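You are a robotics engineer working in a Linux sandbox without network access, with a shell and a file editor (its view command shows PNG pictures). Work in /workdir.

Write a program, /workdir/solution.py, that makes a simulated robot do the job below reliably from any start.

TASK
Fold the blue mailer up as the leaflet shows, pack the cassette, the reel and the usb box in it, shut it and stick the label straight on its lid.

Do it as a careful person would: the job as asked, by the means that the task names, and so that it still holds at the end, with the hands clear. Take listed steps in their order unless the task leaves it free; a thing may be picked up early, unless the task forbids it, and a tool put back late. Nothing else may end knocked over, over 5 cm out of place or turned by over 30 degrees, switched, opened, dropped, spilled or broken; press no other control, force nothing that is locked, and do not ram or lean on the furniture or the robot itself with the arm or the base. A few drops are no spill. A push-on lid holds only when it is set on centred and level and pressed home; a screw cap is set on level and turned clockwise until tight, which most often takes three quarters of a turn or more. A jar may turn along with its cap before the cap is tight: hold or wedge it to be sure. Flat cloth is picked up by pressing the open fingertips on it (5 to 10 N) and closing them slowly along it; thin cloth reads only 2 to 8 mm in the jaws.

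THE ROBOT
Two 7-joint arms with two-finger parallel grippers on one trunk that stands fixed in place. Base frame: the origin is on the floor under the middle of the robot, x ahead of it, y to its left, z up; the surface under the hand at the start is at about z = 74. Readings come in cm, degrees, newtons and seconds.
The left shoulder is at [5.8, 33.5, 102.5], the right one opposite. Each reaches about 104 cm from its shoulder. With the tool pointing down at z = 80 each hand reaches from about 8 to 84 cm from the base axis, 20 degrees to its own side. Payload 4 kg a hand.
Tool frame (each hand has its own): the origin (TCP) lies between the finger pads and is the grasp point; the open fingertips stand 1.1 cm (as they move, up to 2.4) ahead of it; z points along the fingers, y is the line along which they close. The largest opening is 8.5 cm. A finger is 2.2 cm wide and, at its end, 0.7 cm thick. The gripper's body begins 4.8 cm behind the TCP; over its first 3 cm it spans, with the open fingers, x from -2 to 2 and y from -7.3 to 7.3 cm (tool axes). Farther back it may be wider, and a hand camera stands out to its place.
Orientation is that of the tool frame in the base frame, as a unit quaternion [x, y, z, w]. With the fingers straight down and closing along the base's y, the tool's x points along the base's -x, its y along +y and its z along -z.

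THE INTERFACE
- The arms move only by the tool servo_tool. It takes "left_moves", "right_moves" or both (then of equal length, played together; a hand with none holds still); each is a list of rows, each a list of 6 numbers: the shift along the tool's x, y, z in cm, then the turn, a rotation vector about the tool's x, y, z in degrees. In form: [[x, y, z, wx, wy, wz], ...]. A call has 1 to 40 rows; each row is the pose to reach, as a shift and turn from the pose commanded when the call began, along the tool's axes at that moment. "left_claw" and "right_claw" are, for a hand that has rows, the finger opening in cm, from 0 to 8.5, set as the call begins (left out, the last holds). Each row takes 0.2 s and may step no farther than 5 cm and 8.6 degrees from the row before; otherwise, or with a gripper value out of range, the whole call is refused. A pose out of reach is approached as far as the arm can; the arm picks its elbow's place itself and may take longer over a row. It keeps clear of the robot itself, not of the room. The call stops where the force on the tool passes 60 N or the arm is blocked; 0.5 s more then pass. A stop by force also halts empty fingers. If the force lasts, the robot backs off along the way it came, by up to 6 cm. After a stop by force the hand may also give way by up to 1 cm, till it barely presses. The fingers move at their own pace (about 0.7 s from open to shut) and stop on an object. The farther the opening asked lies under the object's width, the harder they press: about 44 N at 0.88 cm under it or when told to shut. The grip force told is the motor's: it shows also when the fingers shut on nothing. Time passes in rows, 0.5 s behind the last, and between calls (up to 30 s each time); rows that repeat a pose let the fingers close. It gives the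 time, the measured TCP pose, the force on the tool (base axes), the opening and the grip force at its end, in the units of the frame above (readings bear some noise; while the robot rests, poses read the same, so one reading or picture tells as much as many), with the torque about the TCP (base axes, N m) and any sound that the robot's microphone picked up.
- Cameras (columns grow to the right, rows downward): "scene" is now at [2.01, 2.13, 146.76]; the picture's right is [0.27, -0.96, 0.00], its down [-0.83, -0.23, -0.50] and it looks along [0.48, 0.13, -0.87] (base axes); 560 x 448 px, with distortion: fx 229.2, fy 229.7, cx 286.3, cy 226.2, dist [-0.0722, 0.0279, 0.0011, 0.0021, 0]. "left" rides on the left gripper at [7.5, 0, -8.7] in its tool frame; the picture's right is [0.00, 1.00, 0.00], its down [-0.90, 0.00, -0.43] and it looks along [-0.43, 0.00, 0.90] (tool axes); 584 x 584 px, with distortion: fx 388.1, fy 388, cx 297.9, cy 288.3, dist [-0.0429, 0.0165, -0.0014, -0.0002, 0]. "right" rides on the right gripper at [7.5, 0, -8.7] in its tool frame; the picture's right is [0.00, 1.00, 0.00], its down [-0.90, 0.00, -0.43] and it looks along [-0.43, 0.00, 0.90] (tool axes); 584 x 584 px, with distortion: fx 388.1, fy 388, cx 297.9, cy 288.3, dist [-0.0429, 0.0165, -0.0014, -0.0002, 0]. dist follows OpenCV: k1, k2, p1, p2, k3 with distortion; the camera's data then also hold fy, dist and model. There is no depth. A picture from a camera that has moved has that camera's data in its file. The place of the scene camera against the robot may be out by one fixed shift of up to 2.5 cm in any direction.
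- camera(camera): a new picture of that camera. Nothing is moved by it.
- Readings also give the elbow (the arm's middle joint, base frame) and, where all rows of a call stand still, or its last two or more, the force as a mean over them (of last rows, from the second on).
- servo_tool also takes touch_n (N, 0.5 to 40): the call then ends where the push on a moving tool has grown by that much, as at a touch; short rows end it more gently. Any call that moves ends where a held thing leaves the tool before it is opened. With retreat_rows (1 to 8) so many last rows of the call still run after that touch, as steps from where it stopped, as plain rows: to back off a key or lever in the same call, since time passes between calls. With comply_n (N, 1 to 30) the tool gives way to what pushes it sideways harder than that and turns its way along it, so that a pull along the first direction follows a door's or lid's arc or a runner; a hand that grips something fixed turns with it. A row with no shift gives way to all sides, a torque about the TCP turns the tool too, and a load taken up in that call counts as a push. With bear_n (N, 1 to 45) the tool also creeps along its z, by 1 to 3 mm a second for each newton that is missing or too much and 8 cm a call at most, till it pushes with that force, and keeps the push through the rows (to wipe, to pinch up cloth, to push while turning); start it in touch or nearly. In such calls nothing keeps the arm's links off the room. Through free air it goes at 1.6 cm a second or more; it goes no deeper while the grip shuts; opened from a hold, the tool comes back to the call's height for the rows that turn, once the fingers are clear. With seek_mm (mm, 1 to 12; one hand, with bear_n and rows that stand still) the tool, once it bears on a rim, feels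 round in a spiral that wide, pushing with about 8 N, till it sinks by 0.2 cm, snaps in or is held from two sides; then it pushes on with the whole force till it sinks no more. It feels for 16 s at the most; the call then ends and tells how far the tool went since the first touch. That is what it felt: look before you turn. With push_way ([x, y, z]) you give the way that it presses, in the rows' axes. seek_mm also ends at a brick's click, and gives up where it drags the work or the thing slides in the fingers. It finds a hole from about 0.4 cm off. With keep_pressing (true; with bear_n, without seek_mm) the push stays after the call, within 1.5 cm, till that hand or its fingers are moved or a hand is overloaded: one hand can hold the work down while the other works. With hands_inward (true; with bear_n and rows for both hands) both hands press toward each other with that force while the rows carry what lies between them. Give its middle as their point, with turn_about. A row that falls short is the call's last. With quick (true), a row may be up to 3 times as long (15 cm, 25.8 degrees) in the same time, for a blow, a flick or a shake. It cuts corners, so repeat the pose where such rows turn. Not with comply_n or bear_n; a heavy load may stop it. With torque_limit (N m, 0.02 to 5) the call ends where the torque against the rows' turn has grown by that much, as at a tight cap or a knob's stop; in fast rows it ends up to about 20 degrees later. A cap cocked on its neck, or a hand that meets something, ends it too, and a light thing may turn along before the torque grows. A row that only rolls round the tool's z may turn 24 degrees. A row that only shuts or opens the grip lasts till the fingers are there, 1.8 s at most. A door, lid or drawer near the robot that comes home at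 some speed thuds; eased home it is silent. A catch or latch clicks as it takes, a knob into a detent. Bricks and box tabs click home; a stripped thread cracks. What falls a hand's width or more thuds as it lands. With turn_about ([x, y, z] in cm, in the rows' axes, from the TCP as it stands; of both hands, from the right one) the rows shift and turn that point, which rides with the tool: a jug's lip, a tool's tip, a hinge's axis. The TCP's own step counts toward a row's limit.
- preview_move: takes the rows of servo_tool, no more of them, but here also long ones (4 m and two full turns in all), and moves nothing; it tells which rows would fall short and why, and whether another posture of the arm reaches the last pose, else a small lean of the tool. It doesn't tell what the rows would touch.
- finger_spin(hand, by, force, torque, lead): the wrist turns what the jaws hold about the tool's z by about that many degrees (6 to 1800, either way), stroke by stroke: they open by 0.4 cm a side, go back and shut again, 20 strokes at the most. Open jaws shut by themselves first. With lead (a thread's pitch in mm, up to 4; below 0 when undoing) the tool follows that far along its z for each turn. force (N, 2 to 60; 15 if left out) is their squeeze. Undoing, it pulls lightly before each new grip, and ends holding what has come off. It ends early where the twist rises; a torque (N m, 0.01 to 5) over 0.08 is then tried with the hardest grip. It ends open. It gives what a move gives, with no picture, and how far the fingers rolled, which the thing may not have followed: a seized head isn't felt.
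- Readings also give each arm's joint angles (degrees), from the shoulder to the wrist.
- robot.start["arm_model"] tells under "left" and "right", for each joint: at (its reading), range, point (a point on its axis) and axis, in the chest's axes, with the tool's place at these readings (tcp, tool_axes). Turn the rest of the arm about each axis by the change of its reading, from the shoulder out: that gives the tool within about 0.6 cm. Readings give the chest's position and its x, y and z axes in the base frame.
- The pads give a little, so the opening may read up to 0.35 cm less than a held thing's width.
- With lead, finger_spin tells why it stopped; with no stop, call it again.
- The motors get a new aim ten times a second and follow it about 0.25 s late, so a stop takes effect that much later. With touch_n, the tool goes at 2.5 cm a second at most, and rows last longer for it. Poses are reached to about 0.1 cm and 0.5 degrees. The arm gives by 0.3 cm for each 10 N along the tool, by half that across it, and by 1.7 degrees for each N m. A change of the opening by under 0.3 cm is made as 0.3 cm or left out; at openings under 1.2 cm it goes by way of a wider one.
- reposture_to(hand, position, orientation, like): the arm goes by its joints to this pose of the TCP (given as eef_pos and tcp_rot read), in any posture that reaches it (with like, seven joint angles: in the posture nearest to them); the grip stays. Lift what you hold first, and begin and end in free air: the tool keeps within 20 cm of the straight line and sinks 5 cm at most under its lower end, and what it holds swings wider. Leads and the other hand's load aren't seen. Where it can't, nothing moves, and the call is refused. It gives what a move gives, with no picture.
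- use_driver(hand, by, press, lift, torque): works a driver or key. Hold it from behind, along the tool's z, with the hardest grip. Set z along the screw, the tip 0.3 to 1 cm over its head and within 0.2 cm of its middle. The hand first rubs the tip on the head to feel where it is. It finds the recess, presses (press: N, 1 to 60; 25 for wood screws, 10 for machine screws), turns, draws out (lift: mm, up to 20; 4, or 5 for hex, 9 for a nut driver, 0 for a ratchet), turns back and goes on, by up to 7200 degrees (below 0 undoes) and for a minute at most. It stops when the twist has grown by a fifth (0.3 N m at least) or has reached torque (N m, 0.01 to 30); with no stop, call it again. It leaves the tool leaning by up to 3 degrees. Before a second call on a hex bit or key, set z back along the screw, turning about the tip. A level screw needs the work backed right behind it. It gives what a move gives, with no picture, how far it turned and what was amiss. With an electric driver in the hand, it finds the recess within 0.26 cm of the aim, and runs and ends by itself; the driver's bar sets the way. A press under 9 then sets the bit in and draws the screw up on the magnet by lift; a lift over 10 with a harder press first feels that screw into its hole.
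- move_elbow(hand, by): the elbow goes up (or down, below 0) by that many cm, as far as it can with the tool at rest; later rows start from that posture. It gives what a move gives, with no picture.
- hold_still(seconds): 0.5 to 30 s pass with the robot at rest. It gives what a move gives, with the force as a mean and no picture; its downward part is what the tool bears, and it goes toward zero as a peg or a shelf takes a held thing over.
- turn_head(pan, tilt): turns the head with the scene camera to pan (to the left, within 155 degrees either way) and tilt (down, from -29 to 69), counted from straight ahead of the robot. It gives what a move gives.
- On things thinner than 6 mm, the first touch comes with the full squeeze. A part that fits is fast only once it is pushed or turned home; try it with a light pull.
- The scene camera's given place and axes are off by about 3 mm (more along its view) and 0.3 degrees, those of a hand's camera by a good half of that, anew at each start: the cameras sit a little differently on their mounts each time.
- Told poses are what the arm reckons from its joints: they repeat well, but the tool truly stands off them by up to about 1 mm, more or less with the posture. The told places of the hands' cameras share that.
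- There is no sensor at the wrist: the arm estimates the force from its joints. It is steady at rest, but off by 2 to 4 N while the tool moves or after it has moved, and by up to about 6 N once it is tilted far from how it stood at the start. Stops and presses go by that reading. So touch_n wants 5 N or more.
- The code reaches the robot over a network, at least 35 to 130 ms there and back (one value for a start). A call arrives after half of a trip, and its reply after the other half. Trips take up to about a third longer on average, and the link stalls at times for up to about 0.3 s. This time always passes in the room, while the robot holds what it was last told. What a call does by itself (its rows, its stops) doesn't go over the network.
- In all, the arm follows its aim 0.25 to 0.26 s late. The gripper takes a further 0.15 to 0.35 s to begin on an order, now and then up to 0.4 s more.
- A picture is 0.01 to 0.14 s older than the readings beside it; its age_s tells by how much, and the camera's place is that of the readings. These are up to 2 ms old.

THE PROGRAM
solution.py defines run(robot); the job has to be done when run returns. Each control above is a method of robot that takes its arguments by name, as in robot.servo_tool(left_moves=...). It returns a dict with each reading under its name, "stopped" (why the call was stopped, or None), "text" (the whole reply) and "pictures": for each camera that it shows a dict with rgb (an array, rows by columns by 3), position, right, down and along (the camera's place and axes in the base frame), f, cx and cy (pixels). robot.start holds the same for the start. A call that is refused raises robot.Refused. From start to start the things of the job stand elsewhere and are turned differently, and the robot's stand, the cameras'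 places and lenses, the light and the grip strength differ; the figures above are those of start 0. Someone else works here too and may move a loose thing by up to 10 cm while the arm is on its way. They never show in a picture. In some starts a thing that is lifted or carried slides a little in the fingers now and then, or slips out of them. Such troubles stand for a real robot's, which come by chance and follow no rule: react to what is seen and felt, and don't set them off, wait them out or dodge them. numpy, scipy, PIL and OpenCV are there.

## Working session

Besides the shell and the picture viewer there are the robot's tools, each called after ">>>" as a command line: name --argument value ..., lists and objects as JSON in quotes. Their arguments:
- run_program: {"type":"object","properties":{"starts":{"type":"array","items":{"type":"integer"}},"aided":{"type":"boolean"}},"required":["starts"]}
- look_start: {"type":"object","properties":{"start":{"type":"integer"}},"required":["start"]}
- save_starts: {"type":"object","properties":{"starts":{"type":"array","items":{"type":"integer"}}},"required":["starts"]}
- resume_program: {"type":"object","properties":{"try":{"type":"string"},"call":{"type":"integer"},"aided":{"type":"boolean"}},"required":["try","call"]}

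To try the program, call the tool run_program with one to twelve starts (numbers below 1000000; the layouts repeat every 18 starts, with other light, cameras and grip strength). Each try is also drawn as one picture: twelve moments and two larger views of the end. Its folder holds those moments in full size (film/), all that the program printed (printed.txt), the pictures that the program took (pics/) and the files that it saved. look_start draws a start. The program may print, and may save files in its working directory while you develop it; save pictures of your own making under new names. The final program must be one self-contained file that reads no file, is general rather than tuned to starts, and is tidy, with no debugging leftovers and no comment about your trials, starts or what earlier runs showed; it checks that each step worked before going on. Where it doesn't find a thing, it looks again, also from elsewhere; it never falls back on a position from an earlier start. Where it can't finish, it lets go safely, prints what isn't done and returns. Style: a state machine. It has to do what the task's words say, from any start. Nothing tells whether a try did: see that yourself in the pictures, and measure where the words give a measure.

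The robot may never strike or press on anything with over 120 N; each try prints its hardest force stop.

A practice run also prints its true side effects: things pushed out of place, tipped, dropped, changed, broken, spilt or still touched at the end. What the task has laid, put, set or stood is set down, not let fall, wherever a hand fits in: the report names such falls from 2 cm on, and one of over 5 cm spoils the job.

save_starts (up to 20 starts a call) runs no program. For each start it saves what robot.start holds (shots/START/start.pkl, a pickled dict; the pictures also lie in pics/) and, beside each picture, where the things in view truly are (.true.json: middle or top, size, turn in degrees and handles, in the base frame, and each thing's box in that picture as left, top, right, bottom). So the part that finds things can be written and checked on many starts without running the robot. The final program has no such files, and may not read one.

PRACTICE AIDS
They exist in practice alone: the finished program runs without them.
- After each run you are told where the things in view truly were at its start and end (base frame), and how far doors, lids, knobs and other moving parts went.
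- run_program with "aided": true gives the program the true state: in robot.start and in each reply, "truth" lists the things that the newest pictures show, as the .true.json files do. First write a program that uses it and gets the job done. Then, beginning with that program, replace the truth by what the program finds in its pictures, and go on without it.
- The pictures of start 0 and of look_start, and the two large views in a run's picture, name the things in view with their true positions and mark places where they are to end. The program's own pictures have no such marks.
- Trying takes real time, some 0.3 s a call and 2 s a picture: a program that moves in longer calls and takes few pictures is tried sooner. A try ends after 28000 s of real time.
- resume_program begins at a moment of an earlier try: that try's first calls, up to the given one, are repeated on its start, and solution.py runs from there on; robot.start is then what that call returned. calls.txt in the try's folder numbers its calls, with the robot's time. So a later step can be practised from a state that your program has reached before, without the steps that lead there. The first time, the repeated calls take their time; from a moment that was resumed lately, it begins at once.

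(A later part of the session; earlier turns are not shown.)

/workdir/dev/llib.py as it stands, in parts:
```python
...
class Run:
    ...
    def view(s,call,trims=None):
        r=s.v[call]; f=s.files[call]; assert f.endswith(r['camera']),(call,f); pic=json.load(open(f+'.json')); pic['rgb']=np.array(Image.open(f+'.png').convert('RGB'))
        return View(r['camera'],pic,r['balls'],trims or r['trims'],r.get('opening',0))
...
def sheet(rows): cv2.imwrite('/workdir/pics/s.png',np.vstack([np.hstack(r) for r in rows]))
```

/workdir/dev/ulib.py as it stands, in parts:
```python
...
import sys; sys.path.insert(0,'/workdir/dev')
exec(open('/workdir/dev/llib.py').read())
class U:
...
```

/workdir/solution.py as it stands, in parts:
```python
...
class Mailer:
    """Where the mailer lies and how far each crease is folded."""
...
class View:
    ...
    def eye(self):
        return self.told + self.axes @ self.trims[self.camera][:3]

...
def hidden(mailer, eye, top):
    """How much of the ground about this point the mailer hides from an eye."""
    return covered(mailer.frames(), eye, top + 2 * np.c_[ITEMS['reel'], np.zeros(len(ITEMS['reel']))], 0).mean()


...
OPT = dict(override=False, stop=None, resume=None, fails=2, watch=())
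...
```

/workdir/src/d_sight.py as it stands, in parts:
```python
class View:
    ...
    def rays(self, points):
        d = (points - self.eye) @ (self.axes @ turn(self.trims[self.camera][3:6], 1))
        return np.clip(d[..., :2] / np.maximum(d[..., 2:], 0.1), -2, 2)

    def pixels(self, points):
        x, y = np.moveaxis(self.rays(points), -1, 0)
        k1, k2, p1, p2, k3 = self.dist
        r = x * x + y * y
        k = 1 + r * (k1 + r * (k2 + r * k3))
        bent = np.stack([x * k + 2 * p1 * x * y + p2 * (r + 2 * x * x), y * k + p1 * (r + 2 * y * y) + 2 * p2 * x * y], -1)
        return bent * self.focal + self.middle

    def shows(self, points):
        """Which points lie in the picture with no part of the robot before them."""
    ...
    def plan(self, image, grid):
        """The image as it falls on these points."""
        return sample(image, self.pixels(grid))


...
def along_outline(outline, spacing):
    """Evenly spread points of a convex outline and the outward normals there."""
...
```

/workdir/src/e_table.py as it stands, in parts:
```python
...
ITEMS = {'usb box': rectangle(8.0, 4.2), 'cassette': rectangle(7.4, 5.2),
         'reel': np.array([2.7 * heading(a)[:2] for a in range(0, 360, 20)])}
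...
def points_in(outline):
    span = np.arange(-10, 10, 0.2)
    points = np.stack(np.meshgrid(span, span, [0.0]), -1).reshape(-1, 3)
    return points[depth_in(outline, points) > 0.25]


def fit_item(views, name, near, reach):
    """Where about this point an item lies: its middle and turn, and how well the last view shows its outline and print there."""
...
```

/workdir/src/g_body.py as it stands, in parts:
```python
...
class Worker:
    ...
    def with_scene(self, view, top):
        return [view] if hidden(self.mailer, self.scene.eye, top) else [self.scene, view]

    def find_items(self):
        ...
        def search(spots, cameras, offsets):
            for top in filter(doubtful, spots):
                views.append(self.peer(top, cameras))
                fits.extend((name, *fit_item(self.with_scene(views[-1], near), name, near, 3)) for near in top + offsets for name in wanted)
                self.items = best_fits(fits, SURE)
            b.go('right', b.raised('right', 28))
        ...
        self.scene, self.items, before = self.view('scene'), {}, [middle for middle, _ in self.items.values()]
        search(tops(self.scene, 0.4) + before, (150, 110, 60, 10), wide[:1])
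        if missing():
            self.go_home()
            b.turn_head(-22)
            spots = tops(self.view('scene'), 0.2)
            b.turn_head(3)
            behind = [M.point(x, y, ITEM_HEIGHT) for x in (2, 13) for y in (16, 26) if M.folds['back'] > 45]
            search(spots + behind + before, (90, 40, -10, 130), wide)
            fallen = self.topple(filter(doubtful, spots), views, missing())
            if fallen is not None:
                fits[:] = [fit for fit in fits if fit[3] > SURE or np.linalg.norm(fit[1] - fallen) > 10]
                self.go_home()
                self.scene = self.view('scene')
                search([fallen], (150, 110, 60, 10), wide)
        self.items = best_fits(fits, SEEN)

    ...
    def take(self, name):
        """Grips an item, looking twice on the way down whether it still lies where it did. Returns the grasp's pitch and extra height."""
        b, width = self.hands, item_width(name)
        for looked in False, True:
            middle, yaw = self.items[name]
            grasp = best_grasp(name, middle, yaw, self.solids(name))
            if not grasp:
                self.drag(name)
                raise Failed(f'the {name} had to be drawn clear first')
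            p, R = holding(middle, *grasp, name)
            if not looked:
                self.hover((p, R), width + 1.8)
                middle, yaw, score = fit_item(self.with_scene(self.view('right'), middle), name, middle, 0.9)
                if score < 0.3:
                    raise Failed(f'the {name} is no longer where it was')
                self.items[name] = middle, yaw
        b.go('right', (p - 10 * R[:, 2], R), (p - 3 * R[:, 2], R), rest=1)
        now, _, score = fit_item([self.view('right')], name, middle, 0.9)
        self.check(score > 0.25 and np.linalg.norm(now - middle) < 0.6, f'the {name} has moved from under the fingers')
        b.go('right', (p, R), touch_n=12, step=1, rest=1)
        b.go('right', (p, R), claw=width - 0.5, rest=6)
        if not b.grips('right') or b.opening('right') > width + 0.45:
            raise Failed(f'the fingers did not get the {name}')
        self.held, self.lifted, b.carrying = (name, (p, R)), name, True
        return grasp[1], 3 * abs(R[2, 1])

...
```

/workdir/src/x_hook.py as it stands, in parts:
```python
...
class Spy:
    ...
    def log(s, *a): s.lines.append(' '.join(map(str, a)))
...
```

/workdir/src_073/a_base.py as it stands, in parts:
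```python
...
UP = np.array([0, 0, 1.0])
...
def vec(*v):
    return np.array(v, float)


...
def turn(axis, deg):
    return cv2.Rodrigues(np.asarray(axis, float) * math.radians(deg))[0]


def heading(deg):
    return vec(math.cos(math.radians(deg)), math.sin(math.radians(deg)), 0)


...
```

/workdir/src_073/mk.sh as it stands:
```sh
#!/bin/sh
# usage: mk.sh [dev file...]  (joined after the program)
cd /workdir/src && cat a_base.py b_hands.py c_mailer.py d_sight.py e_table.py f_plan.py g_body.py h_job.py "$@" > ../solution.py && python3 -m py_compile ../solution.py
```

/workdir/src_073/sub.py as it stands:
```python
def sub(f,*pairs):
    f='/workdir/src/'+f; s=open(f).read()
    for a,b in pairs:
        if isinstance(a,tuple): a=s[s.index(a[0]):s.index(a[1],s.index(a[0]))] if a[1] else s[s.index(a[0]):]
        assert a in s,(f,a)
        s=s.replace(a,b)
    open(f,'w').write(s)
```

```bash
cd /workdir; sed -n '/^STATE 40 /,/^STATE 41 /p' runs/075_start213/log.txt | cut -c1-120 | grep "peer\|STAND\|ITEMS\|find_items" ; cat > /tmp/q.py <<'P'
exec(open('/workdir/dev/llib.py').read())
r=Run('075_start213'); calls=[c for c in sorted(r.v) if 284<c<316]; ims=[]
for c in calls:
    v=r.view(c); im=v.rgb[...,::-1].astype(np.uint8).copy()
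    for p,col in (((71.1,-28.3),(0,0,255)),((71.1,-31.4),(0,255,0))):
        cv2.polylines(im,[v.pixels(np.c_[ITEMS['usb box']+p,np.full(4,75.6)]).round().astype(np.int32)],True,col)
    if v.camera!='scene': print(c,[ (np.round(f[0],1),round(f[2],2)) for f in (fit_item([v],'usb box',vec(71.1,y,75.6),0.9) for y in (-28.3,-31.4))])
    im=cv2.resize(im,(370,330)); cv2.putText(im,str(c),(5,20),0,.6,(0,0,255),2); ims.append(im)
while len(ims)%4: ims.append(ims[0]*0)
sheet([ims[i:i+4] for i in range(0,len(ims),4)])
P
python3 /tmp/q.py
```

```text
  293 616s go_home:1061<find_items:1104 l[43.3,-3.8,99.1]F[-2,0,-0]w0.00g20 r[43.6,-34.0,99.2]F[-0,-2,2]w0.00g20 |   
  294 619s go_home:1063<find_items:1104 l[46.0,35.1,104.0]F[-2,-0,-0]w0.00g20 |   
  295 623s go_home:1063<find_items:1104 r[46.0,-35.0,104.0]F[1,-0,-0]w0.00g20 |   
  296 624s go_home:1063<find_items:1104 r[46.0,-35.1,104.0]F[0,0,-0]w0.00g20 |   
  298 626s peer:1083<find_items:1106 r[53.7,-39.1,95.3]F[1,-0,-0]w0.00g20 |   
  300 629s peer:1083<find_items:1106 r[38.0,-35.4,95.5]F[0,3,0]w0.00g20 |   
  302 632s peer:1083<find_items:1106 r[65.1,-36.6,95.4]F[1,1,-0]w0.00g20 |   
  304 633s find_items:1106<find_items:2027 r[65.1,-36.6,102.1]F[2,1,-2]w0.00g19 |   
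  305 635s go_home:1061<find_items:1108 l[46.0,35.1,104.0]F[-2,0,0]w0.00g19 r[65.1,-36.5,102.0]F[2,1,-1]w0.00g19 |   
  306 636s go_home:1063<find_items:1108 l[46.0,35.1,104.0]F[-2,0,0]w0.00g20 |   
  307 637s go_home:1063<find_items:1108 r[46.0,-35.1,103.9]F[2,2,1]w0.00g20 |   
  308 639s find_items:1109<find_items:2027  |   
  310 640s find_items:1111<find_items:2027  |   
  311 643s peer:1083<find_items:1113 r[57.2,-16.1,102.8]F[1,-1,0]w0.00g19 |   
  313 644s find_items:1113<find_items:2027 r[57.2,-16.1,102.8]F[1,-1,0]w0.00g19 |   
ITEMS cassette:35.1,-37.5,90(off -0.1,-0.1,-0) reel:57.6,-40.9,2(off -0.1,-0.1,0) UB:71.1,-28.3,-2(off 0.0,-3.1,-0)
291 [(array([ 72.7, -29.8,  75.6]), np.float64(-0.48)), (array([ 69.7, -33. ,  75.6]), np.float64(-0.46))]
292 [(array([ 69.2, -30.2,  75.6]), np.float64(0.03)), (array([ 69.2, -33.3,  75.6]), np.float64(0.02))]
299 [(array([ 71.5, -28.1,  75.6]), np.float64(0.39)), (array([ 70.7, -31.4,  75.6]), np.float64(0.63))]
301 [(array([ 69.2, -30.2,  75.6]), np.float64(-0.04)), (array([ 69.2, -33.3,  75.6]), np.float64(0.03))]
303 [(array([ 71.9, -28.3,  75.6]), np.float64(0.42)), (array([ 71.1, -31.4,  75.6]), np.float64(0.73))]
312 [(array([ 71.1, -28.3,  75.6]), np.float64(0.49)), (array([ 71.1, -30.9,  75.6]), np.float64(0.41))]
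315 [(array([ 71.2, -28.4,  75.6]), np.float64(0.37)), (array([ 71.1, -31.3,  75.6]), np.float64(0.61))]
```

View /workdir/pics/s.png

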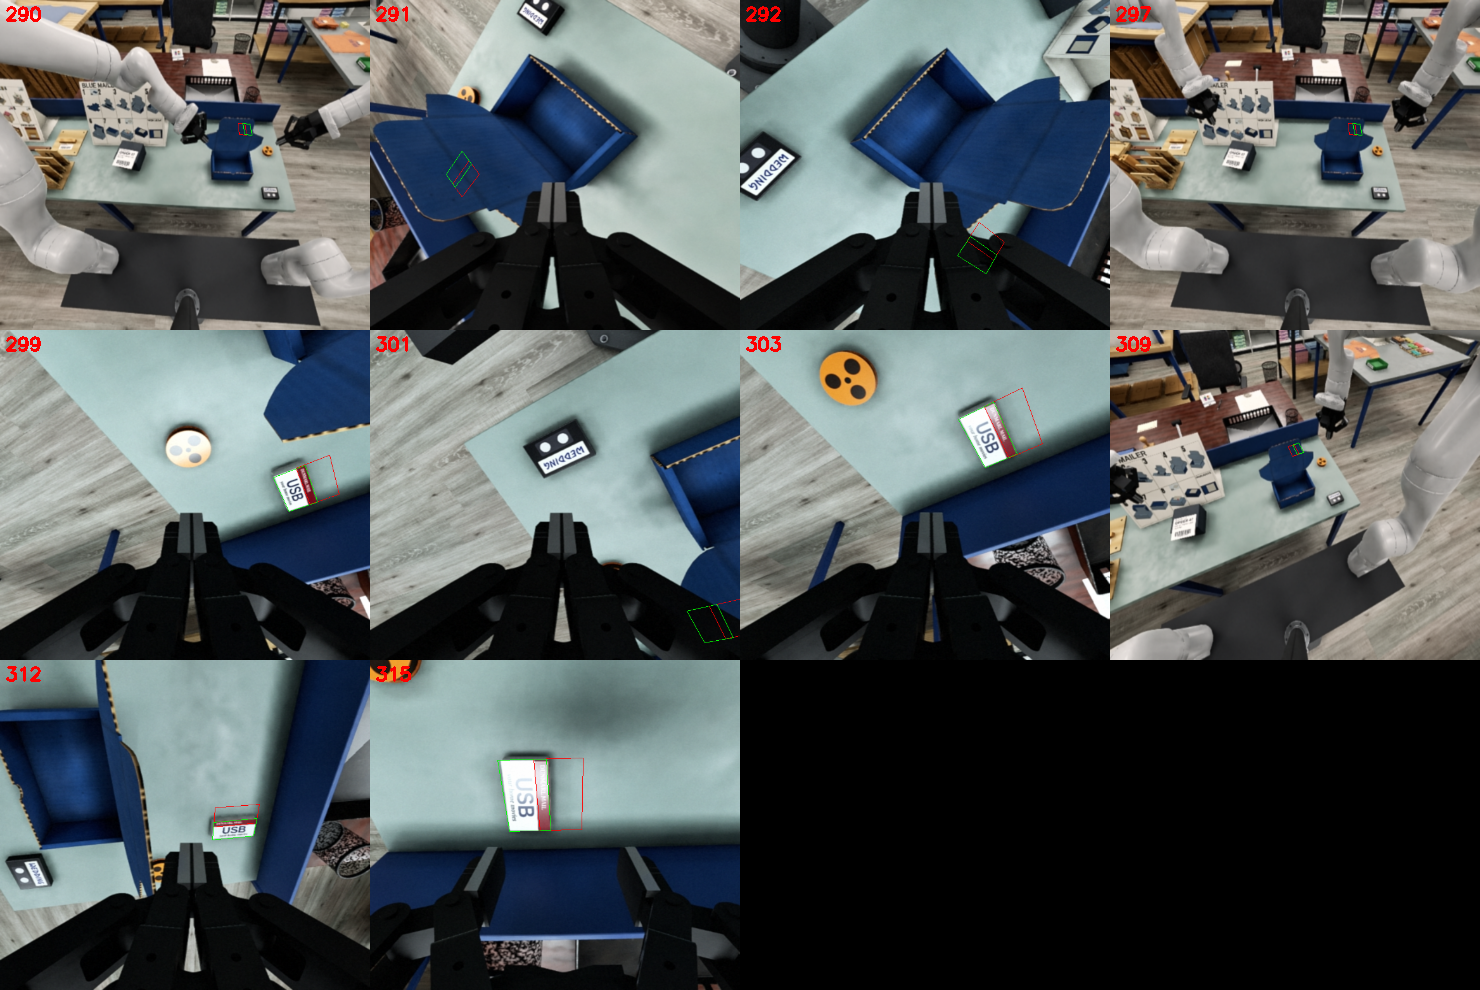

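```bash
cd /workdir; cat > /tmp/q.py <<'P'
exec(open('/workdir/dev/llib.py').read())
def plain(view,name,middle,yaw,tol):
    R=turn(UP,yaw); top=middle+points_in(ITEMS[name])@R.T; at,out=along_outline(ITEMS[name],0.6)
    ring=middle+np.c_[at+2*out,np.zeros(len(at))]@R.T
    d=np.log(view.plan(view.rgb,top)+8)-np.median(np.log(view.plan(view.rgb,ring)+8),0)
    return ((abs(d@(-1,1,0))<tol)&(abs(d[:,1])<0.25)).mean()
T=[];F=[]; rng=np.random.default_rng(0)
for f in sorted(glob.glob('/workdir/runs/07[045]*/dev.pkl'))+sorted(glob.glob('/workdir/runs/069*/dev.pkl')):
    r=Run(f.split('/')[-2])
    for c,rec in r.v.items():
        if rec['camera']!='right' or rec['by'] not in ('peer','take'): continue
        v=r.view(c)
        for name in ITEMS:
            t=rec['T'].get(name)
            if not t or t['centre'][2]>75.3: continue
            m=vec(*t['centre'])+.8*UP
            if not v.shows(m+np.c_[ITEMS['reel'],np.zeros(18)]*1.3).all() or np.linalg.norm(v.rays(m))>0.4: continue
            a=fit_item([v],name,m,0.3); T.append((a[2],plain(v,name,*a[:2],.04),r.name,c,name))
            if rng.random()<0.5:
                b=fit_item([v],name,m+6*heading(rng.random()*360),3)
                if np.linalg.norm(b[0]-m)>1 and b[2]>0.3: F.append((b[2],plain(v,name,*b[:2],.04),r.name,c,name,np.linalg.norm(b[0]-m).round(1)))
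print(len(T),'true plain pct',np.percentile([t[1] for t in T],[50,90,97,99,100]).round(2),'score',np.percentile([t[0] for t in T],[0,1,3,10,50]).round(2))
print('worst true',[(round(t[0],2),round(t[1],2),*t[2:]) for t in sorted(T,key=lambda t:t[0]-0.25*t[1])[:6]])
print(len(F),'false',[(float(round(t[0],2)),float(round(t[1],2)),t[4][0],float(t[5])) for t in sorted(F,reverse=True)[:30]])
P
time python3 /tmp/q.py
```

```text
455 true plain pct [0.   0.01 0.1  0.25 0.51] score [0.42 0.45 0.48 0.52 0.61]
worst true [(np.float64(0.46), np.float64(0.46), '069_start97', 250, 'cassette'), (np.float64(0.42), np.float64(0.11), '075_start215', 310, 'cassette'), (np.float64(0.55), np.float64(0.51), '070_start108', 23, 'usb box'), (np.float64(0.42), np.float64(0.0), '075_start223', 262, 'cassette'), (np.float64(0.42), np.float64(0.0), '075_start223', 295, 'cassette'), (np.float64(0.45), np.float64(0.0), '069_start106', 25, 'cassette')]
68 false [(0.51, 0.52, 'u', 3.0), (0.5, 0.0, 'c', 2.9), (0.47, 0.0, 'u', 2.9), (0.47, 0.11, 'u', 1.3), (0.45, 0.16, 'u', 1.8), (0.45, 0.22, 'c', 2.4), (0.45, 0.37, 'c', 2.6), (0.44, 0.28, 'u', 2.5), (0.44, 0.81, 'u', 4.3), (0.44, 0.12, 'u', 1.5), (0.43, 0.02, 'u', 1.8), (0.43, 0.2, 'u', 1.9), (0.42, 0.25, 'u', 3.1), (0.41, 0.1, 'u', 2.0), (0.4, 0.13, 'u', 2.2), (0.4, 0.16, 'u', 2.7), (0.4, 0.45, 'u', 3.1), (0.39, 0.71, 'c', 6.4), (0.38, 0.0, 'u', 2.5), (0.38, 0.1, 'c', 3.0), (0.38, 0.87, 'u', 3.7), (0.38, 0.11, 'u', 7.6), (0.37, 0.23, 'c', 2.0), (0.37, 0.2, 'c', 1.8), (0.37, 0.78, 'u', 4.4), (0.37, 0.82, 'u', 3.4), (0.37, 0.22, 'c', 2.4), (0.36, 0.05, 'u', 2.0), (0.36, 0.57, 'u', 9.2), (0.36, 0.0, 'c', 6.5)]
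real	0m28.444s
user	0m27.229s
sys	0m0.180s
```

```bash
cd /workdir/src; cat > /tmp/e.py <<'P'
from sub import sub
sub('g_body.py',
 ("search(spots + behind + before,","search(before + spots + behind,"),
 ("self.with_scene(self.view('right'), middle), name, middle, 0.9)","self.with_scene(self.view('right'), middle), name, middle, 3.5)"))
P
PYTHONPATH=. python3 /tmp/e.py; ./mk.sh; cd /workdir; cat > /tmp/q.py <<'P'
exec(open('/workdir/dev/llib.py').read())
E=[]
for f in sorted(glob.glob('/workdir/runs/07[045]*/dev.pkl'))+sorted(glob.glob('/workdir/runs/069*/dev.pkl'))+sorted(glob.glob('/workdir/runs/067*/dev.pkl')):
    r=Run(f.split('/')[-2]); scene=None; looks=r.d['looks']
    for c,rec in sorted(r.v.items()):
        if rec['camera']=='scene' and rec['by'] in('find_items','park'): scene=scene if rec['by']=='find_items' and scene and c-scene<25 and abs(r.view(c).axes[1,2]-r.view(scene).axes[1,2])>.1 else c
        if rec['by']!='take' or not scene: continue
        v=r.view(c)
        if v.eye[2]<93: continue
        T={n:t for n,t in rec['T'].items() if n in ITEMS}
        if not T: continue
        name=min(T,key=lambda n:np.linalg.norm(v.rays(vec(*T[n]['centre']))-(0,-0.12))); m=vec(*T[name]['centre'])+.8*UP
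        M=Mailer(*max((l for l in r.looks.values() if l['calls'][0]<c),key=lambda l:l['calls'][0],default=dict(found=(0,0,0,{})))['found'])
        s=r.view(scene); vs=[v] if hidden(M,s.eye,m) else [s,v]; m[2]=75.6
        a,b=(fit_item(vs,name,m,k) for k in (0.9,3.5)); E.append((np.linalg.norm((a[0]-m)[:2]),np.linalg.norm((b[0]-m)[:2]),a[2],b[2],r.name,c,name))
print(len(E),np.percentile([e[:2] for e in E],[50,90,99,100],axis=0).round(2).tolist())
print([(*np.round(e[:4],2).tolist(),*e[4:]) for e in E if e[1]>e[0]+0.15 or e[1]>0.55])
P
python3 /tmp/q.py; cd /tmp; python3 /workdir/src/fake2.py 8 nothing; md5sum /workdir/solution.py; python3 -m pyflakes /workdir/solution.py 2>&1 | head; grep -c "OPT\|Spy" /workdir/solution.py
```

```text
LAYOUT 8
time 728
b30e10d94bb3eedb56a93c498f13a7ea  /workdir/solution.py
python3.13: No module named pyflakes
0Traceback (most recent call last):
  File "/tmp/q.py", line 8, in <module>
    v=r.view(c)
  File "<string>", line 12, in view
KeyError: 28
```

```bash
cd /workdir; sed -i 's/    for c,rec in sorted(r.v.items()):/    for c,rec in sorted((c,x) for c,x in r.v.items() if c in r.files):/' /tmp/q.py; python3 /tmp/q.py
```

```text
166 [[0.1, 0.1], [0.2, 0.2], [0.38, 0.38], [0.39, 0.39]]
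[]
```

```bash
cd /workdir; rm -rf src_076; cp -r src src_076; md5sum solution.py
```

```text
b30e10d94bb3eedb56a93c498f13a7ea  solution.py
```

>>> run_program --starts '[224,225,226,227,228,229,230,231,232,233,234,235]'

```text
start 224: the program ran to its end; ended at 957 s after 454 calls; force stops 0; side effects: none; picture: runs/076_start224/film.png
truly, at the start (base frame, cm): blue mailer middle [36.6, -1.2, 74.1], turned -123.0 degrees; cassette middle [36.4, -25.2, 74.8], turned 143.0 degrees; blue mailer inside top [36.9, -1.4, 74.3], turned -123.0 degrees; reel middle [51.7, -11.4, 75.1], turned -133.0 degrees; usb box middle [64.9, -14.7, 75.0], turned 138.0 degrees; label middle [29.2, 46.1, 81.5], turned -103.0 degrees; blue mailer left wall top middle [45.3, 12.5, 74.1], turned to -0.0 degrees (shut 90.0, open 0.0); blue mailer left inner wall middle [47.2, 15.4, 74.1], turned to 0.0 degrees (shut 90.0, open 0.0); blue mailer left outer wall middle [43.4, 9.4, 74.1], turned to -0.0 degrees (shut 90.0, open 0.0); blue mailer left front ear middle [35.4, 13.3, 74.1], turned to -0.0 degrees (shut 90.0, open 0.0); blue mailer left back ear middle [50.2, 3.8, 74.1], turned to 0.0 degrees (shut 90.0, open 0.0); blue mailer right lid wing middle [45.7, -19.6, 74.1], turned to 0.0 degrees (shut 90.0, open 0.0); blue mailer right back ear middle [37.8, -15.6, 74.1], turned to 0.0 degrees (shut 90.0, open 0.0); blue mailer lid middle [51.4, -10.7, 74.1], turned to -0.0 degrees (shut 90.0, open 0.0); blue mailer back wall middle [44.1, -6.0, 74.1], turned to -0.0 degrees (shut 90.0, open 0.0); blue mailer front wall middle [29.1, 3.6, 74.1], turned to 0.0 degrees (shut 90.0, open 0.0)
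truly, at the end (base frame, cm): label middle [43.8, -9.5, 80.6], turned -90.0 degrees; leaflet middle [58.9, 48.3, 87.3], turned -88.0 degrees; blue mailer right wall top middle [43.8, -16.4, 80.6], turned to 92.6 degrees (shut 90.0, open 0.0); label feeder middle [32.9, 45.2, 77.7], turned -103.0 degrees; blue mailer right outer wall middle [43.8, -16.8, 77.4], turned to 89.6 degrees (shut 90.0, open 0.0); blue mailer right inner wall middle [43.8, -16.1, 77.4], turned to 86.8 degrees (shut 90.0, open 0.0); blue mailer right lid wing middle [43.9, -15.1, 78.1], turned to 101.7 degrees (shut 90.0, open 0.0); blue mailer right front ear middle [40.6, -16.5, 77.3], turned to 89.5 degrees (shut 90.0, open 0.0); blue mailer lid middle [43.7, -7.4, 80.4], turned to 91.5 degrees (shut 90.0, open 0.0); blue mailer back wall middle [49.3, -7.3, 77.4], turned to 91.0 degrees (shut 90.0, open 0.0); blue mailer front wall middle [38.0, -7.5, 77.4], turned to 89.4 degrees (shut 90.0, open 0.0); blue mailer tuck flap middle [38.3, -7.5, 77.3], turned to 88.1 degrees (shut 90.0, open 0.0); blue mailer left wall top middle [43.5, 1.6, 80.6], turned to 91.8 degrees (shut 90.0, open 0.0); blue mailer left outer wall middle [43.5, 1.9, 77.4], turned to 89.6 degrees (shut 90.0, open 0.0); blue mailer left inner wall middle [43.6, 1.2, 77.4], turned to 87.6 degrees (shut 90.0, open 0.0); blue mailer left front ear middle [40.4, 1.6, 77.3], turned to 89.5 degrees (shut 90.0, open 0.0)
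truly, parts that move: blue mailer left wall top turns from 90 (shut) to 0 (open) degrees: -0 at the start, -0 to 98.8 on the way, 91.8 at the end; blue mailer left inner wall turns from 90 (shut) to 0 (open) degrees: 0 at the start, 0 to 107.4 on the way, 87.6 at the end; blue mailer left outer wall turns from 90 (shut) to 0 (open) degrees: -0 at the start, -0 to 90.4 on the way, 89.6 at the end; blue mailer left front ear turns from 90 (shut) to 0 (open) degrees: -0 at the start, -77.5 to 154.3 on the way, 89.5 at the end; blue mailer left back ear turns from 90 (shut) to 0 (open) degrees: 0 at the start, -76.5 to 150.6 on the way, 89.5 at the end; blue mailer right lid wing turns from 90 (shut) to 0 (open) degrees: 0 at the start, 0 to 172 on the way, 101.7 at the end; blue mailer right back ear turns from 90 (shut) to 0 (open) degrees: 0 at the start, -76.5 to 151.4 on the way, 89.5 at the end; blue mailer lid turns from 90 (shut) to 0 (open) degrees: -0 at the start, -45.3 to 91.5 on the way, 91.5 at the end

start 225: the program ran to its end; ended at 948 s after 439 calls; force stops 0; side effects: none; picture: runs/076_start225/film.png
truly, at the start (base frame, cm): blue mailer middle [54.5, 2.5, 74.1], turned -79.0 degrees; cassette middle [50.2, -31.6, 74.8], turned -97.0 degrees; blue mailer inside top [54.9, 2.6, 74.3], turned -79.0 degrees; reel middle [59.3, -26.7, 74.8], turned -89.0 degrees; usb box middle [71.5, -25.0, 74.8], turned 121.0 degrees; label middle [44.3, 35.6, 81.5], turned -83.0 degrees; blue mailer left wall top middle [51.3, 18.4, 74.1], turned to 0.0 degrees (shut 90.0, open 0.0); blue mailer left outer wall middle [52.1, 14.9, 74.1], turned to -0.0 degrees (shut 90.0, open 0.0); blue mailer left inner wall middle [50.7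, 21.8, 74.1], turned to 0.0 degrees (shut 90.0, open 0.0); blue mailer left front ear middle [43.7, 12.1, 74.1], turned to -0.0 degrees (shut 90.0, open 0.0); blue mailer left back ear middle [60.9, 15.5, 74.1], turned to 0.0 degrees (shut 90.0, open 0.0); label feeder middle [48.0, 36.1, 77.7], turned -83.0 degrees; blue mailer front wall middle [45.8, 0.8, 74.1], turned to 0.0 degrees (shut 90.0, open 0.0); blue mailer back wall middle [63.3, 4.3, 74.1], turned to -0.0 degrees (shut 90.0, open 0.0); blue mailer left lid wing middle [69.8, 16.4, 74.1], turned to 0.0 degrees (shut 90.0, open 0.0); blue mailer right inner wall middle [58.4, -16.8, 74.1], turned to 0.0 degrees (shut 90.0, open 0.0)
truly, at the end (base frame, cm): label middle [46.2, -10.2, 80.6], turned -91.0 degrees; label feeder middle [48.0, 36.1, 77.7], turned -83.0 degrees; blue mailer right wall top middle [46.1, -17.1, 80.6], turned to 91.3 degrees (shut 90.0, open 0.0); blue mailer right outer wall middle [46.1, -17.4, 77.4], turned to 89.6 degrees (shut 90.0, open 0.0); blue mailer right inner wall middle [46.1, -16.7, 77.4], turned to 88.0 degrees (shut 90.0, open 0.0); blue mailer right lid wing middle [46.3, -15.8, 78.1], turned to 101.8 degrees (shut 90.0, open 0.0); blue mailer right front ear middle [42.9, -17.1, 77.3], turned to 89.5 degrees (shut 90.0, open 0.0); leaflet middle [71.4, 48.1, 87.3], turned -84.0 degrees; blue mailer lid middle [46.3, -8.1, 80.4], turned to 91.5 degrees (shut 90.0, open 0.0); blue mailer back wall middle [51.8, -8.1, 77.4], turned to 91.0 degrees (shut 90.0, open 0.0); blue mailer front wall middle [40.5, -8.0, 77.4], turned to 89.4 degrees (shut 90.0, open 0.0); blue mailer tuck flap middle [40.8, -8.0, 77.3], turned to 88.1 degrees (shut 90.0, open 0.0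); blue mailer left wall top middle [46.3, 0.9, 80.6], turned to 91.5 degrees (shut 90.0, open 0.0); blue mailer left outer wall middle [46.3, 1.3, 77.4], turned to 89.6 degrees (shut 90.0, open 0.0); blue mailer left lid wing middle [46.4, -0.4, 78.1], turned to 101.9 degrees (shut 90.0, open 0.0); blue mailer left front ear middle [43.1, 1.0, 77.3], turned to 89.5 degrees (shut 90.0, open 0.0)
truly, parts that move: blue mailer left wall top turns from 90 (shut) to 0 (open) degrees: 0 at the start, 0 to 98 on the way, 91.5 at the end; blue mailer left outer wall turns from 90 (shut) to 0 (open) degrees: -0 at the start, -0 to 90.4 on the way, 89.6 at the end; blue mailer left inner wall turns from 90 (shut) to 0 (open) degrees: 0 at the start, 0 to 110.1 on the way, 87.8 at the end; blue mailer left front ear turns from 90 (shut) to 0 (open) degrees: -0 at the start, -76.8 to 153.6 on the way, 89.5 at the end; blue mailer left back ear turns from 90 (shut) to 0 (open) degrees: 0 at the start, -75.3 to 151.9 on the way, 89.5 at the end; blue mailer front wall turns from 90 (shut) to 0 (open) degrees: 0 at the start, 0 to 160.7 on the way, 89.4 at the end; blue mailer back wall turns from 90 (shut) to 0 (open) degrees: -0 at the start, -0 to 160.2 on the way, 91 at the end; blue mailer left lid wing turns from 90 (shut) to 0 (open) degrees: 0 at the start, 0 to 172 on the way, 101.9 at the end

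start 226: the program ran to its end; ended at 1010 s after 468 calls; force stops 0; side effects: none; picture: runs/076_start226/film.png
truly, at the start (base frame, cm): blue mailer middle [54.5, -15.5, 74.2], turned 53.0 degrees; cassette middle [61.9, -43.5, 74.8], turned -20.0 degrees; blue mailer inside top [54.1, -15.3, 74.3], turned 53.0 degrees; reel middle [71.4, -43.6, 74.8], turned 105.0 degrees; usb box middle [73.5, -30.3, 74.8], turned -144.0 degrees; label middle [43.4, 19.9, 81.5], turned -90.0 degrees; label feeder middle [47.2, 19.9, 77.7], turned -90.0 degrees; blue mailer right lid wing middle [46.6, 3.5, 74.2], turned to -0.0 degrees (shut 90.0, open 0.0); blue mailer right back ear middle [54.3, -1.1, 74.2], turned to -0.0 degrees (shut 90.0, open 0.0); blue mailer right inner wall middle [66.2, 0.3, 74.2], turned to -0.0 degrees (shut 90.0, open 0.0); blue mailer right wall top middle [64.1, -2.5, 74.2], turned to -0.0 degrees (shut 90.0, open 0.0); blue mailer right outer wall middle [62.0, -5.4, 74.2], turned to -0.0 degrees (shut 90.0, open 0.0); blue mailer lid middle [40.3, -5.0, 74.2], turned to -0.0 degrees (shut 90.0, open 0.0); blue mailer back wall middle [47.3, -10.2, 74.2], turned to 0.0 degrees (shut 90.0, open 0.0); blue mailer tuck flap middle [33.6, 0.0, 74.1], turned to 0.0 degrees (shut 90.0, open 0.0); blue mailer left inner wall middle [42.7, -31.4, 74.2], turned to -0.0 degrees (shut 90.0, open 0.0)
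truly, at the end (base frame, cm): label middle [43.9, -23.7, 80.6], turned -90.0 degrees; blue mailer right wall top middle [44.0, -30.6, 80.6], turned to 91.0 degrees (shut 90.0, open 0.0); blue mailer right lid wing middle [44.1, -29.3, 78.1], turned to 101.6 degrees (shut 90.0, open 0.0); blue mailer right outer wall middle [44.0, -30.9, 77.4], turned to 89.6 degrees (shut 90.0, open 0.0); blue mailer right inner wall middle [44.0, -30.2, 77.4], turned to 88.3 degrees (shut 90.0, open 0.0); blue mailer lid middle [44.1, -21.6, 80.4], turned to 91.5 degrees (shut 90.0, open 0.0); blue mailer right front ear middle [40.8, -30.5, 77.3], turned to 89.5 degrees (shut 90.0, open 0.0); blue mailer back wall middle [49.7, -21.6, 77.4], turned to 90.9 degrees (shut 90.0, open 0.0); label feeder middle [47.2, 19.9, 77.7], turned -90.0 degrees; blue mailer front wall middle [38.4, -21.5, 77.4], turned to 89.4 degrees (shut 90.0, open 0.0); blue mailer tuck flap middle [38.7, -21.5, 77.3], turned to 88.1 degrees (shut 90.0, open 0.0); leaflet middle [69.5, 34.0, 87.3], turned -97.0 degrees; blue mailer left wall top middle [44.2, -12.5, 80.6], turned to 91.6 degrees (shut 90.0, open 0.0); blue mailer left lid wing middle [44.3, -13.9, 78.1], turned to 102.0 degrees (shut 90.0, open 0.0); blue mailer left inner wall middle [44.2, -12.9, 77.4], turned to 87.7 degrees (shut 90.0, open 0.0); blue mailer left outer wall middle [44.2, -12.2, 77.4], turned to 89.6 degrees (shut 90.0, open 0.0)
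truly, parts that move: blue mailer right lid wing turns from 90 (shut) to 0 (open) degrees: -0 at the start, -0 to 172 on the way, 101.6 at the end; blue mailer right back ear turns from 90 (shut) to 0 (open) degrees: -0 at the start, -77.3 to 152.1 on the way, 89.5 at the end; blue mailer right inner wall turns from 90 (shut) to 0 (open) degrees: -0 at the start, -0 to 100.9 on the way, 88.3 at the end; blue mailer right wall top turns from 90 (shut) to 0 (open) degrees: -0 at the start, -0 to 94.2 on the way, 91 at the end; blue mailer right outer wall turns from 90 (shut) to 0 (open) degrees: -0 at the start, -0 to 90.4 on the way, 89.6 at the end; blue mailer lid turns from 90 (shut) to 0 (open) degrees: -0 at the start, -46.1 to 91.5 on the way, 91.5 at the end; blue mailer back wall turns from 90 (shut) to 0 (open) degrees: 0 at the start, 0 to 160.8 on the way, 90.9 at the end; blue mailer tuck flap turns from 90 (shut) to 0 (open) degrees: 0 at the start, 0 to 115 on the way, 88.1 at the end
Trying to clear the items away and turn the blank square to the robot: the cassette has moved from under the fingers

start 227: the program ran to its end; ended at 1021 s after 507 calls; force stops 0; side effects: none; picture: runs/076_start227/film.png
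truly, at the start (base frame, cm): blue mailer middle [60.9, -9.7, 74.2], turned 35.0 degrees; cassette middle [71.8, -36.8, 74.8], turned -22.0 degrees; blue mailer inside top [60.7, -9.3, 74.3], turned 35.0 degrees; reel middle [48.7, -39.1, 74.8], turned 164.0 degrees; usb box middle [62.4, -34.0, 74.8], turned 66.0 degrees; label middle [47.1, 27.3, 81.5], turned -93.0 degrees; blue mailer left lid wing middle [42.1, -1.3, 74.2], turned to -0.0 degrees (shut 90.0, open 0.0); blue mailer tuck flap middle [46.0, 11.6, 74.1], turned to 0.0 degrees (shut 90.0, open 0.0); blue mailer lid middle [50.8, 4.8, 74.2], turned to -0.0 degrees (shut 90.0, open 0.0); blue mailer left back ear middle [46.5, -9.1, 74.2], turned to -0.0 degrees (shut 90.0, open 0.0); blue mailer back wall middle [55.8, -2.4, 74.2], turned to -0.0 degrees (shut 90.0, open 0.0); blue mailer left outer wall middle [50.6, -16.9, 74.2], turned to 0.0 degrees (shut 90.0, open 0.0); blue mailer left wall top middle [47.7, -19.0, 74.2], turned to -0.0 degrees (shut 90.0, open 0.0); blue mailer right lid wing middle [59.5, 10.9, 74.2], turned to -0.0 degrees (shut 90.0, open 0.0); blue mailer left inner wall middle [44.8, -21.0, 74.2], turned to -0.0 degrees (shut 90.0, open 0.0); label feeder middle [50.8, 27.1, 77.7], turned -93.0 degrees
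truly, at the end (base frame, cm): blue mailer middle [46.0, -17.5, 74.1], turned -89.0 degrees; label middle [45.9, -19.7, 80.6], turned -89.0 degrees; blue mailer right wall top middle [46.2, -26.5, 80.6], turned to 90.9 degrees (shut 90.0, open 0.0); blue mailer right lid wing middle [46.3, -25.2, 78.1], turned to 100.7 degrees (shut 90.0, open 0.0); blue mailer right outer wall middle [46.2, -26.8, 77.4], turned to 89.6 degrees (shut 90.0, open 0.0); label feeder middle [50.8, 27.1, 77.7], turned -93.0 degrees; blue mailer right inner wall middle [46.2, -26.1, 77.4], turned to 88.5 degrees (shut 90.0, open 0.0); blue mailer right front ear middle [43.0, -26.6, 77.3], turned to 89.5 degrees (shut 90.0, open 0.0); blue mailer lid middle [46.1, -17.5, 80.4], turned to 91.5 degrees (shut 90.0, open 0.0); leaflet middle [70.2, 38.5, 87.3], turned -90.0 degrees; blue mailer front wall middle [40.3, -17.6, 77.4], turned to 89.4 degrees (shut 90.0, open 0.0); blue mailer tuck flap middle [40.6, -17.6, 77.3], turned to 88.1 degrees (shut 90.0, open 0.0); blue mailer back wall middle [51.6, -17.4, 77.4], turned to 90.9 degrees (shut 90.0, open 0.0); blue mailer left wall top middle [45.9, -8.5, 80.6], turned to 91.5 degrees (shut 90.0, open 0.0); blue mailer left lid wing middle [46.0, -9.8, 78.1], turned to 101.7 degrees (shut 90.0, open 0.0); blue mailer left inner wall middle [45.9, -8.8, 77.4], turned to 87.8 degrees (shut 90.0, open 0.0)
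truly, parts that move: blue mailer left lid wing turns from 90 (shut) to 0 (open) degrees: -0 at the start, -0 to 172 on the way, 101.7 at the end; blue mailer tuck flap turns from 90 (shut) to 0 (open) degrees: 0 at the start, -0.8 to 115 on the way, 88.1 at the end; blue mailer lid turns from 90 (shut) to 0 (open) degrees: -0 at the start, -44.9 to 91.5 on the way, 91.5 at the end; blue mailer left back ear turns from 90 (shut) to 0 (open) degrees: -0 at the start, -75.7 to 151.9 on the way, 89.5 at the end; blue mailer back wall turns from 90 (shut) to 0 (open) degrees: -0 at the start, -0 to 160.3 on the way, 90.9 at the end; blue mailer left outer wall turns from 90 (shut) to 0 (open) degrees: 0 at the start, 0 to 90.4 on the way, 89.6 at the end; blue mailer left wall top turns from 90 (shut) to 0 (open) degrees: -0 at the start, -0 to 97.9 on the way, 91.5 at the end; blue mailer right lid wing turns from 90 (shut) to 0 (open) degrees: -0 at the start, -0 to 170.8 on the way, 100.7 at the end
Trying to clear the items away and turn the blank square to the robot: the reel has moved from under the fingers

start 228: the program ran to its end; ended at 1002 s after 477 calls; force stops 0; side effects: none; picture: runs/076_start228/film.png
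truly, at the start (base frame, cm): blue mailer middle [44.7, -0.1, 74.2], turned -119.0 degrees; cassette middle [29.3, -14.4, 75.0], turned 82.0 degrees; blue mailer inside top [45.1, -0.3, 74.3], turned -119.0 degrees; reel middle [68.5, -27.4, 74.8], turned -57.0 degrees; usb box middle [43.5, -27.7, 74.8], turned 2.0 degrees; label middle [35.5, 45.7, 81.5], turned -66.0 degrees; blue mailer left wall top middle [52.6, 14.0, 74.1], turned to 0.0 degrees (shut 90.0, open 0.0); blue mailer left inner wall middle [54.3, 17.1, 74.1], turned to 0.0 degrees (shut 90.0, open 0.0); blue mailer left outer wall middle [50.9, 10.9, 74.2], turned to -0.0 degrees (shut 90.0, open 0.0); blue mailer left front ear middle [42.7, 14.2, 74.1], turned to -0.0 degrees (shut 90.0, open 0.0); blue mailer left back ear middle [58.0, 5.6, 74.2], turned to 0.0 degrees (shut 90.0, open 0.0); blue mailer front wall middle [37.0, 4.2, 74.1], turned to 0.0 degrees (shut 90.0, open 0.0); blue mailer left lid wing middle [65.3, 0.5, 74.1], turned to 0.0 degrees (shut 90.0, open 0.0); blue mailer back wall middle [52.5, -4.5, 74.2], turned to -0.0 degrees (shut 90.0, open 0.0); blue mailer right back ear middle [46.7, -14.4, 74.2], turned to -0.0 degrees (shut 90.0, open 0.0); blue mailer right wall top middle [36.8, -14.3, 74.1], turned to -0.0 degrees (shut 90.0, open 0.0)
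truly, at the end (base frame, cm): label middle [44.0, -5.6, 80.6], turned -89.0 degrees; label feeder middle [38.9, 47.3, 77.7], turned -66.0 degrees; blue mailer right wall top middle [44.1, -12.5, 80.6], turned to 91.8 degrees (shut 90.0, open 0.0); leaflet middle [59.4, 57.1, 87.3], turned -89.0 degrees; blue mailer right outer wall middle [44.1, -12.8, 77.4], turned to 89.6 degrees (shut 90.0, open 0.0); blue mailer right inner wall middle [44.1, -12.1, 77.4], turned to 87.6 degrees (shut 90.0, open 0.0); blue mailer right lid wing middle [44.2, -11.2, 78.1], turned to 101.9 degrees (shut 90.0, open 0.0); blue mailer right front ear middle [40.9, -12.6, 77.3], turned to 89.5 degrees (shut 90.0, open 0.0); blue mailer left wall top middle [43.8, 5.5, 80.6], turned to 92.4 degrees (shut 90.0, open 0.0); blue mailer lid middle [44.0, -3.5, 80.4], turned to 91.5 degrees (shut 90.0, open 0.0); blue mailer left outer wall middle [43.8, 5.9, 77.4], turned to 89.6 degrees (shut 90.0, open 0.0); blue mailer left inner wall middle [43.8, 5.1, 77.4], turned to 87.0 degrees (shut 90.0, open 0.0); blue mailer left front ear middle [40.6, 5.5, 77.3], turned to 89.5 degrees (shut 90.0, open 0.0); blue mailer left lid wing middle [43.9, 4.2, 78.1], turned to 101.9 degrees (shut 90.0, open 0.0); blue mailer back wall middle [49.5, -3.4, 77.4], turned to 90.9 degrees (shut 90.0, open 0.0); blue mailer front wall middle [38.2, -3.6, 77.4], turned to 89.4 degrees (shut 90.0, open 0.0)
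truly, parts that move: blue mailer left wall top turns from 90 (shut) to 0 (open) degrees: 0 at the start, 0 to 98.9 on the way, 92.4 at the end; blue mailer left inner wall turns from 90 (shut) to 0 (open) degrees: 0 at the start, 0 to 100.1 on the way, 87 at the end; blue mailer left outer wall turns from 90 (shut) to 0 (open) degrees: -0 at the start, -0 to 90.4 on the way, 89.6 at the end; blue mailer left front ear turns from 90 (shut) to 0 (open) degrees: -0 at the start, -76.8 to 155.1 on the way, 89.5 at the end; blue mailer left back ear turns from 90 (shut) to 0 (open) degrees: 0 at the start, -75.7 to 152.6 on the way, 89.5 at the end; blue mailer front wall turns from 90 (shut) to 0 (open) degrees: 0 at the start, 0 to 160.7 on the way, 89.4 at the end; blue mailer left lid wing turns from 90 (shut) to 0 (open) degrees: 0 at the start, 0 to 172 on the way, 101.9 at the end; blue mailer back wall turns from 90 (shut) to 0 (open) degrees: -0 at the start, -0 to 160.3 on the way, 90.9 at the end
Trying to clear the items away and turn the blank square to the robot: the usb box has moved from under the fingers

start 229: the program ran to its end; ended at 957 s after 473 calls; force stops 0; side effects: none; picture: runs/076_start229/film.png
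truly, at the start (base frame, cm): blue mailer middle [53.8, -6.5, 74.1], turned -55.0 degrees; cassette middle [60.4, -32.7, 74.8], turned -167.0 degrees; blue mailer inside top [54.1, -6.2, 74.3], turned -55.0 degrees; reel middle [50.0, -33.0, 74.8], turned -67.0 degrees; usb box middle [78.1, -26.0, 74.8], turned -128.0 degrees; label middle [49.7, 35.0, 81.5], turned -89.0 degrees; blue mailer right front ear middle [53.2, -20.9, 74.1], turned to -0.0 degrees (shut 90.0, open 0.0); blue mailer right inner wall middle [65.0, -22.6, 74.1], turned to 0.0 degrees (shut 90.0, open 0.0); blue mailer left back ear middle [54.4, 8.0, 74.1], turned to 0.0 degrees (shut 90.0, open 0.0); blue mailer right wall top middle [63.0, -19.7, 74.1], turned to 0.0 degrees (shut 90.0, open 0.0); blue mailer left lid wing middle [62.2, 12.3, 74.1], turned to 0.0 degrees (shut 90.0, open 0.0); blue mailer right outer wall middle [61.0, -16.8, 74.1], turned to -0.0 degrees (shut 90.0, open 0.0); blue mailer left inner wall middle [42.5, 9.7, 74.1], turned to 0.0 degrees (shut 90.0, open 0.0); blue mailer left wall top middle [44.5, 6.8, 74.1], turned to 0.0 degrees (shut 90.0, open 0.0); blue mailer left outer wall middle [46.6, 3.9, 74.1], turned to -0.0 degrees (shut 90.0, open 0.0); label feeder middle [53.5, 35.1, 77.7], turned -89.0 degrees
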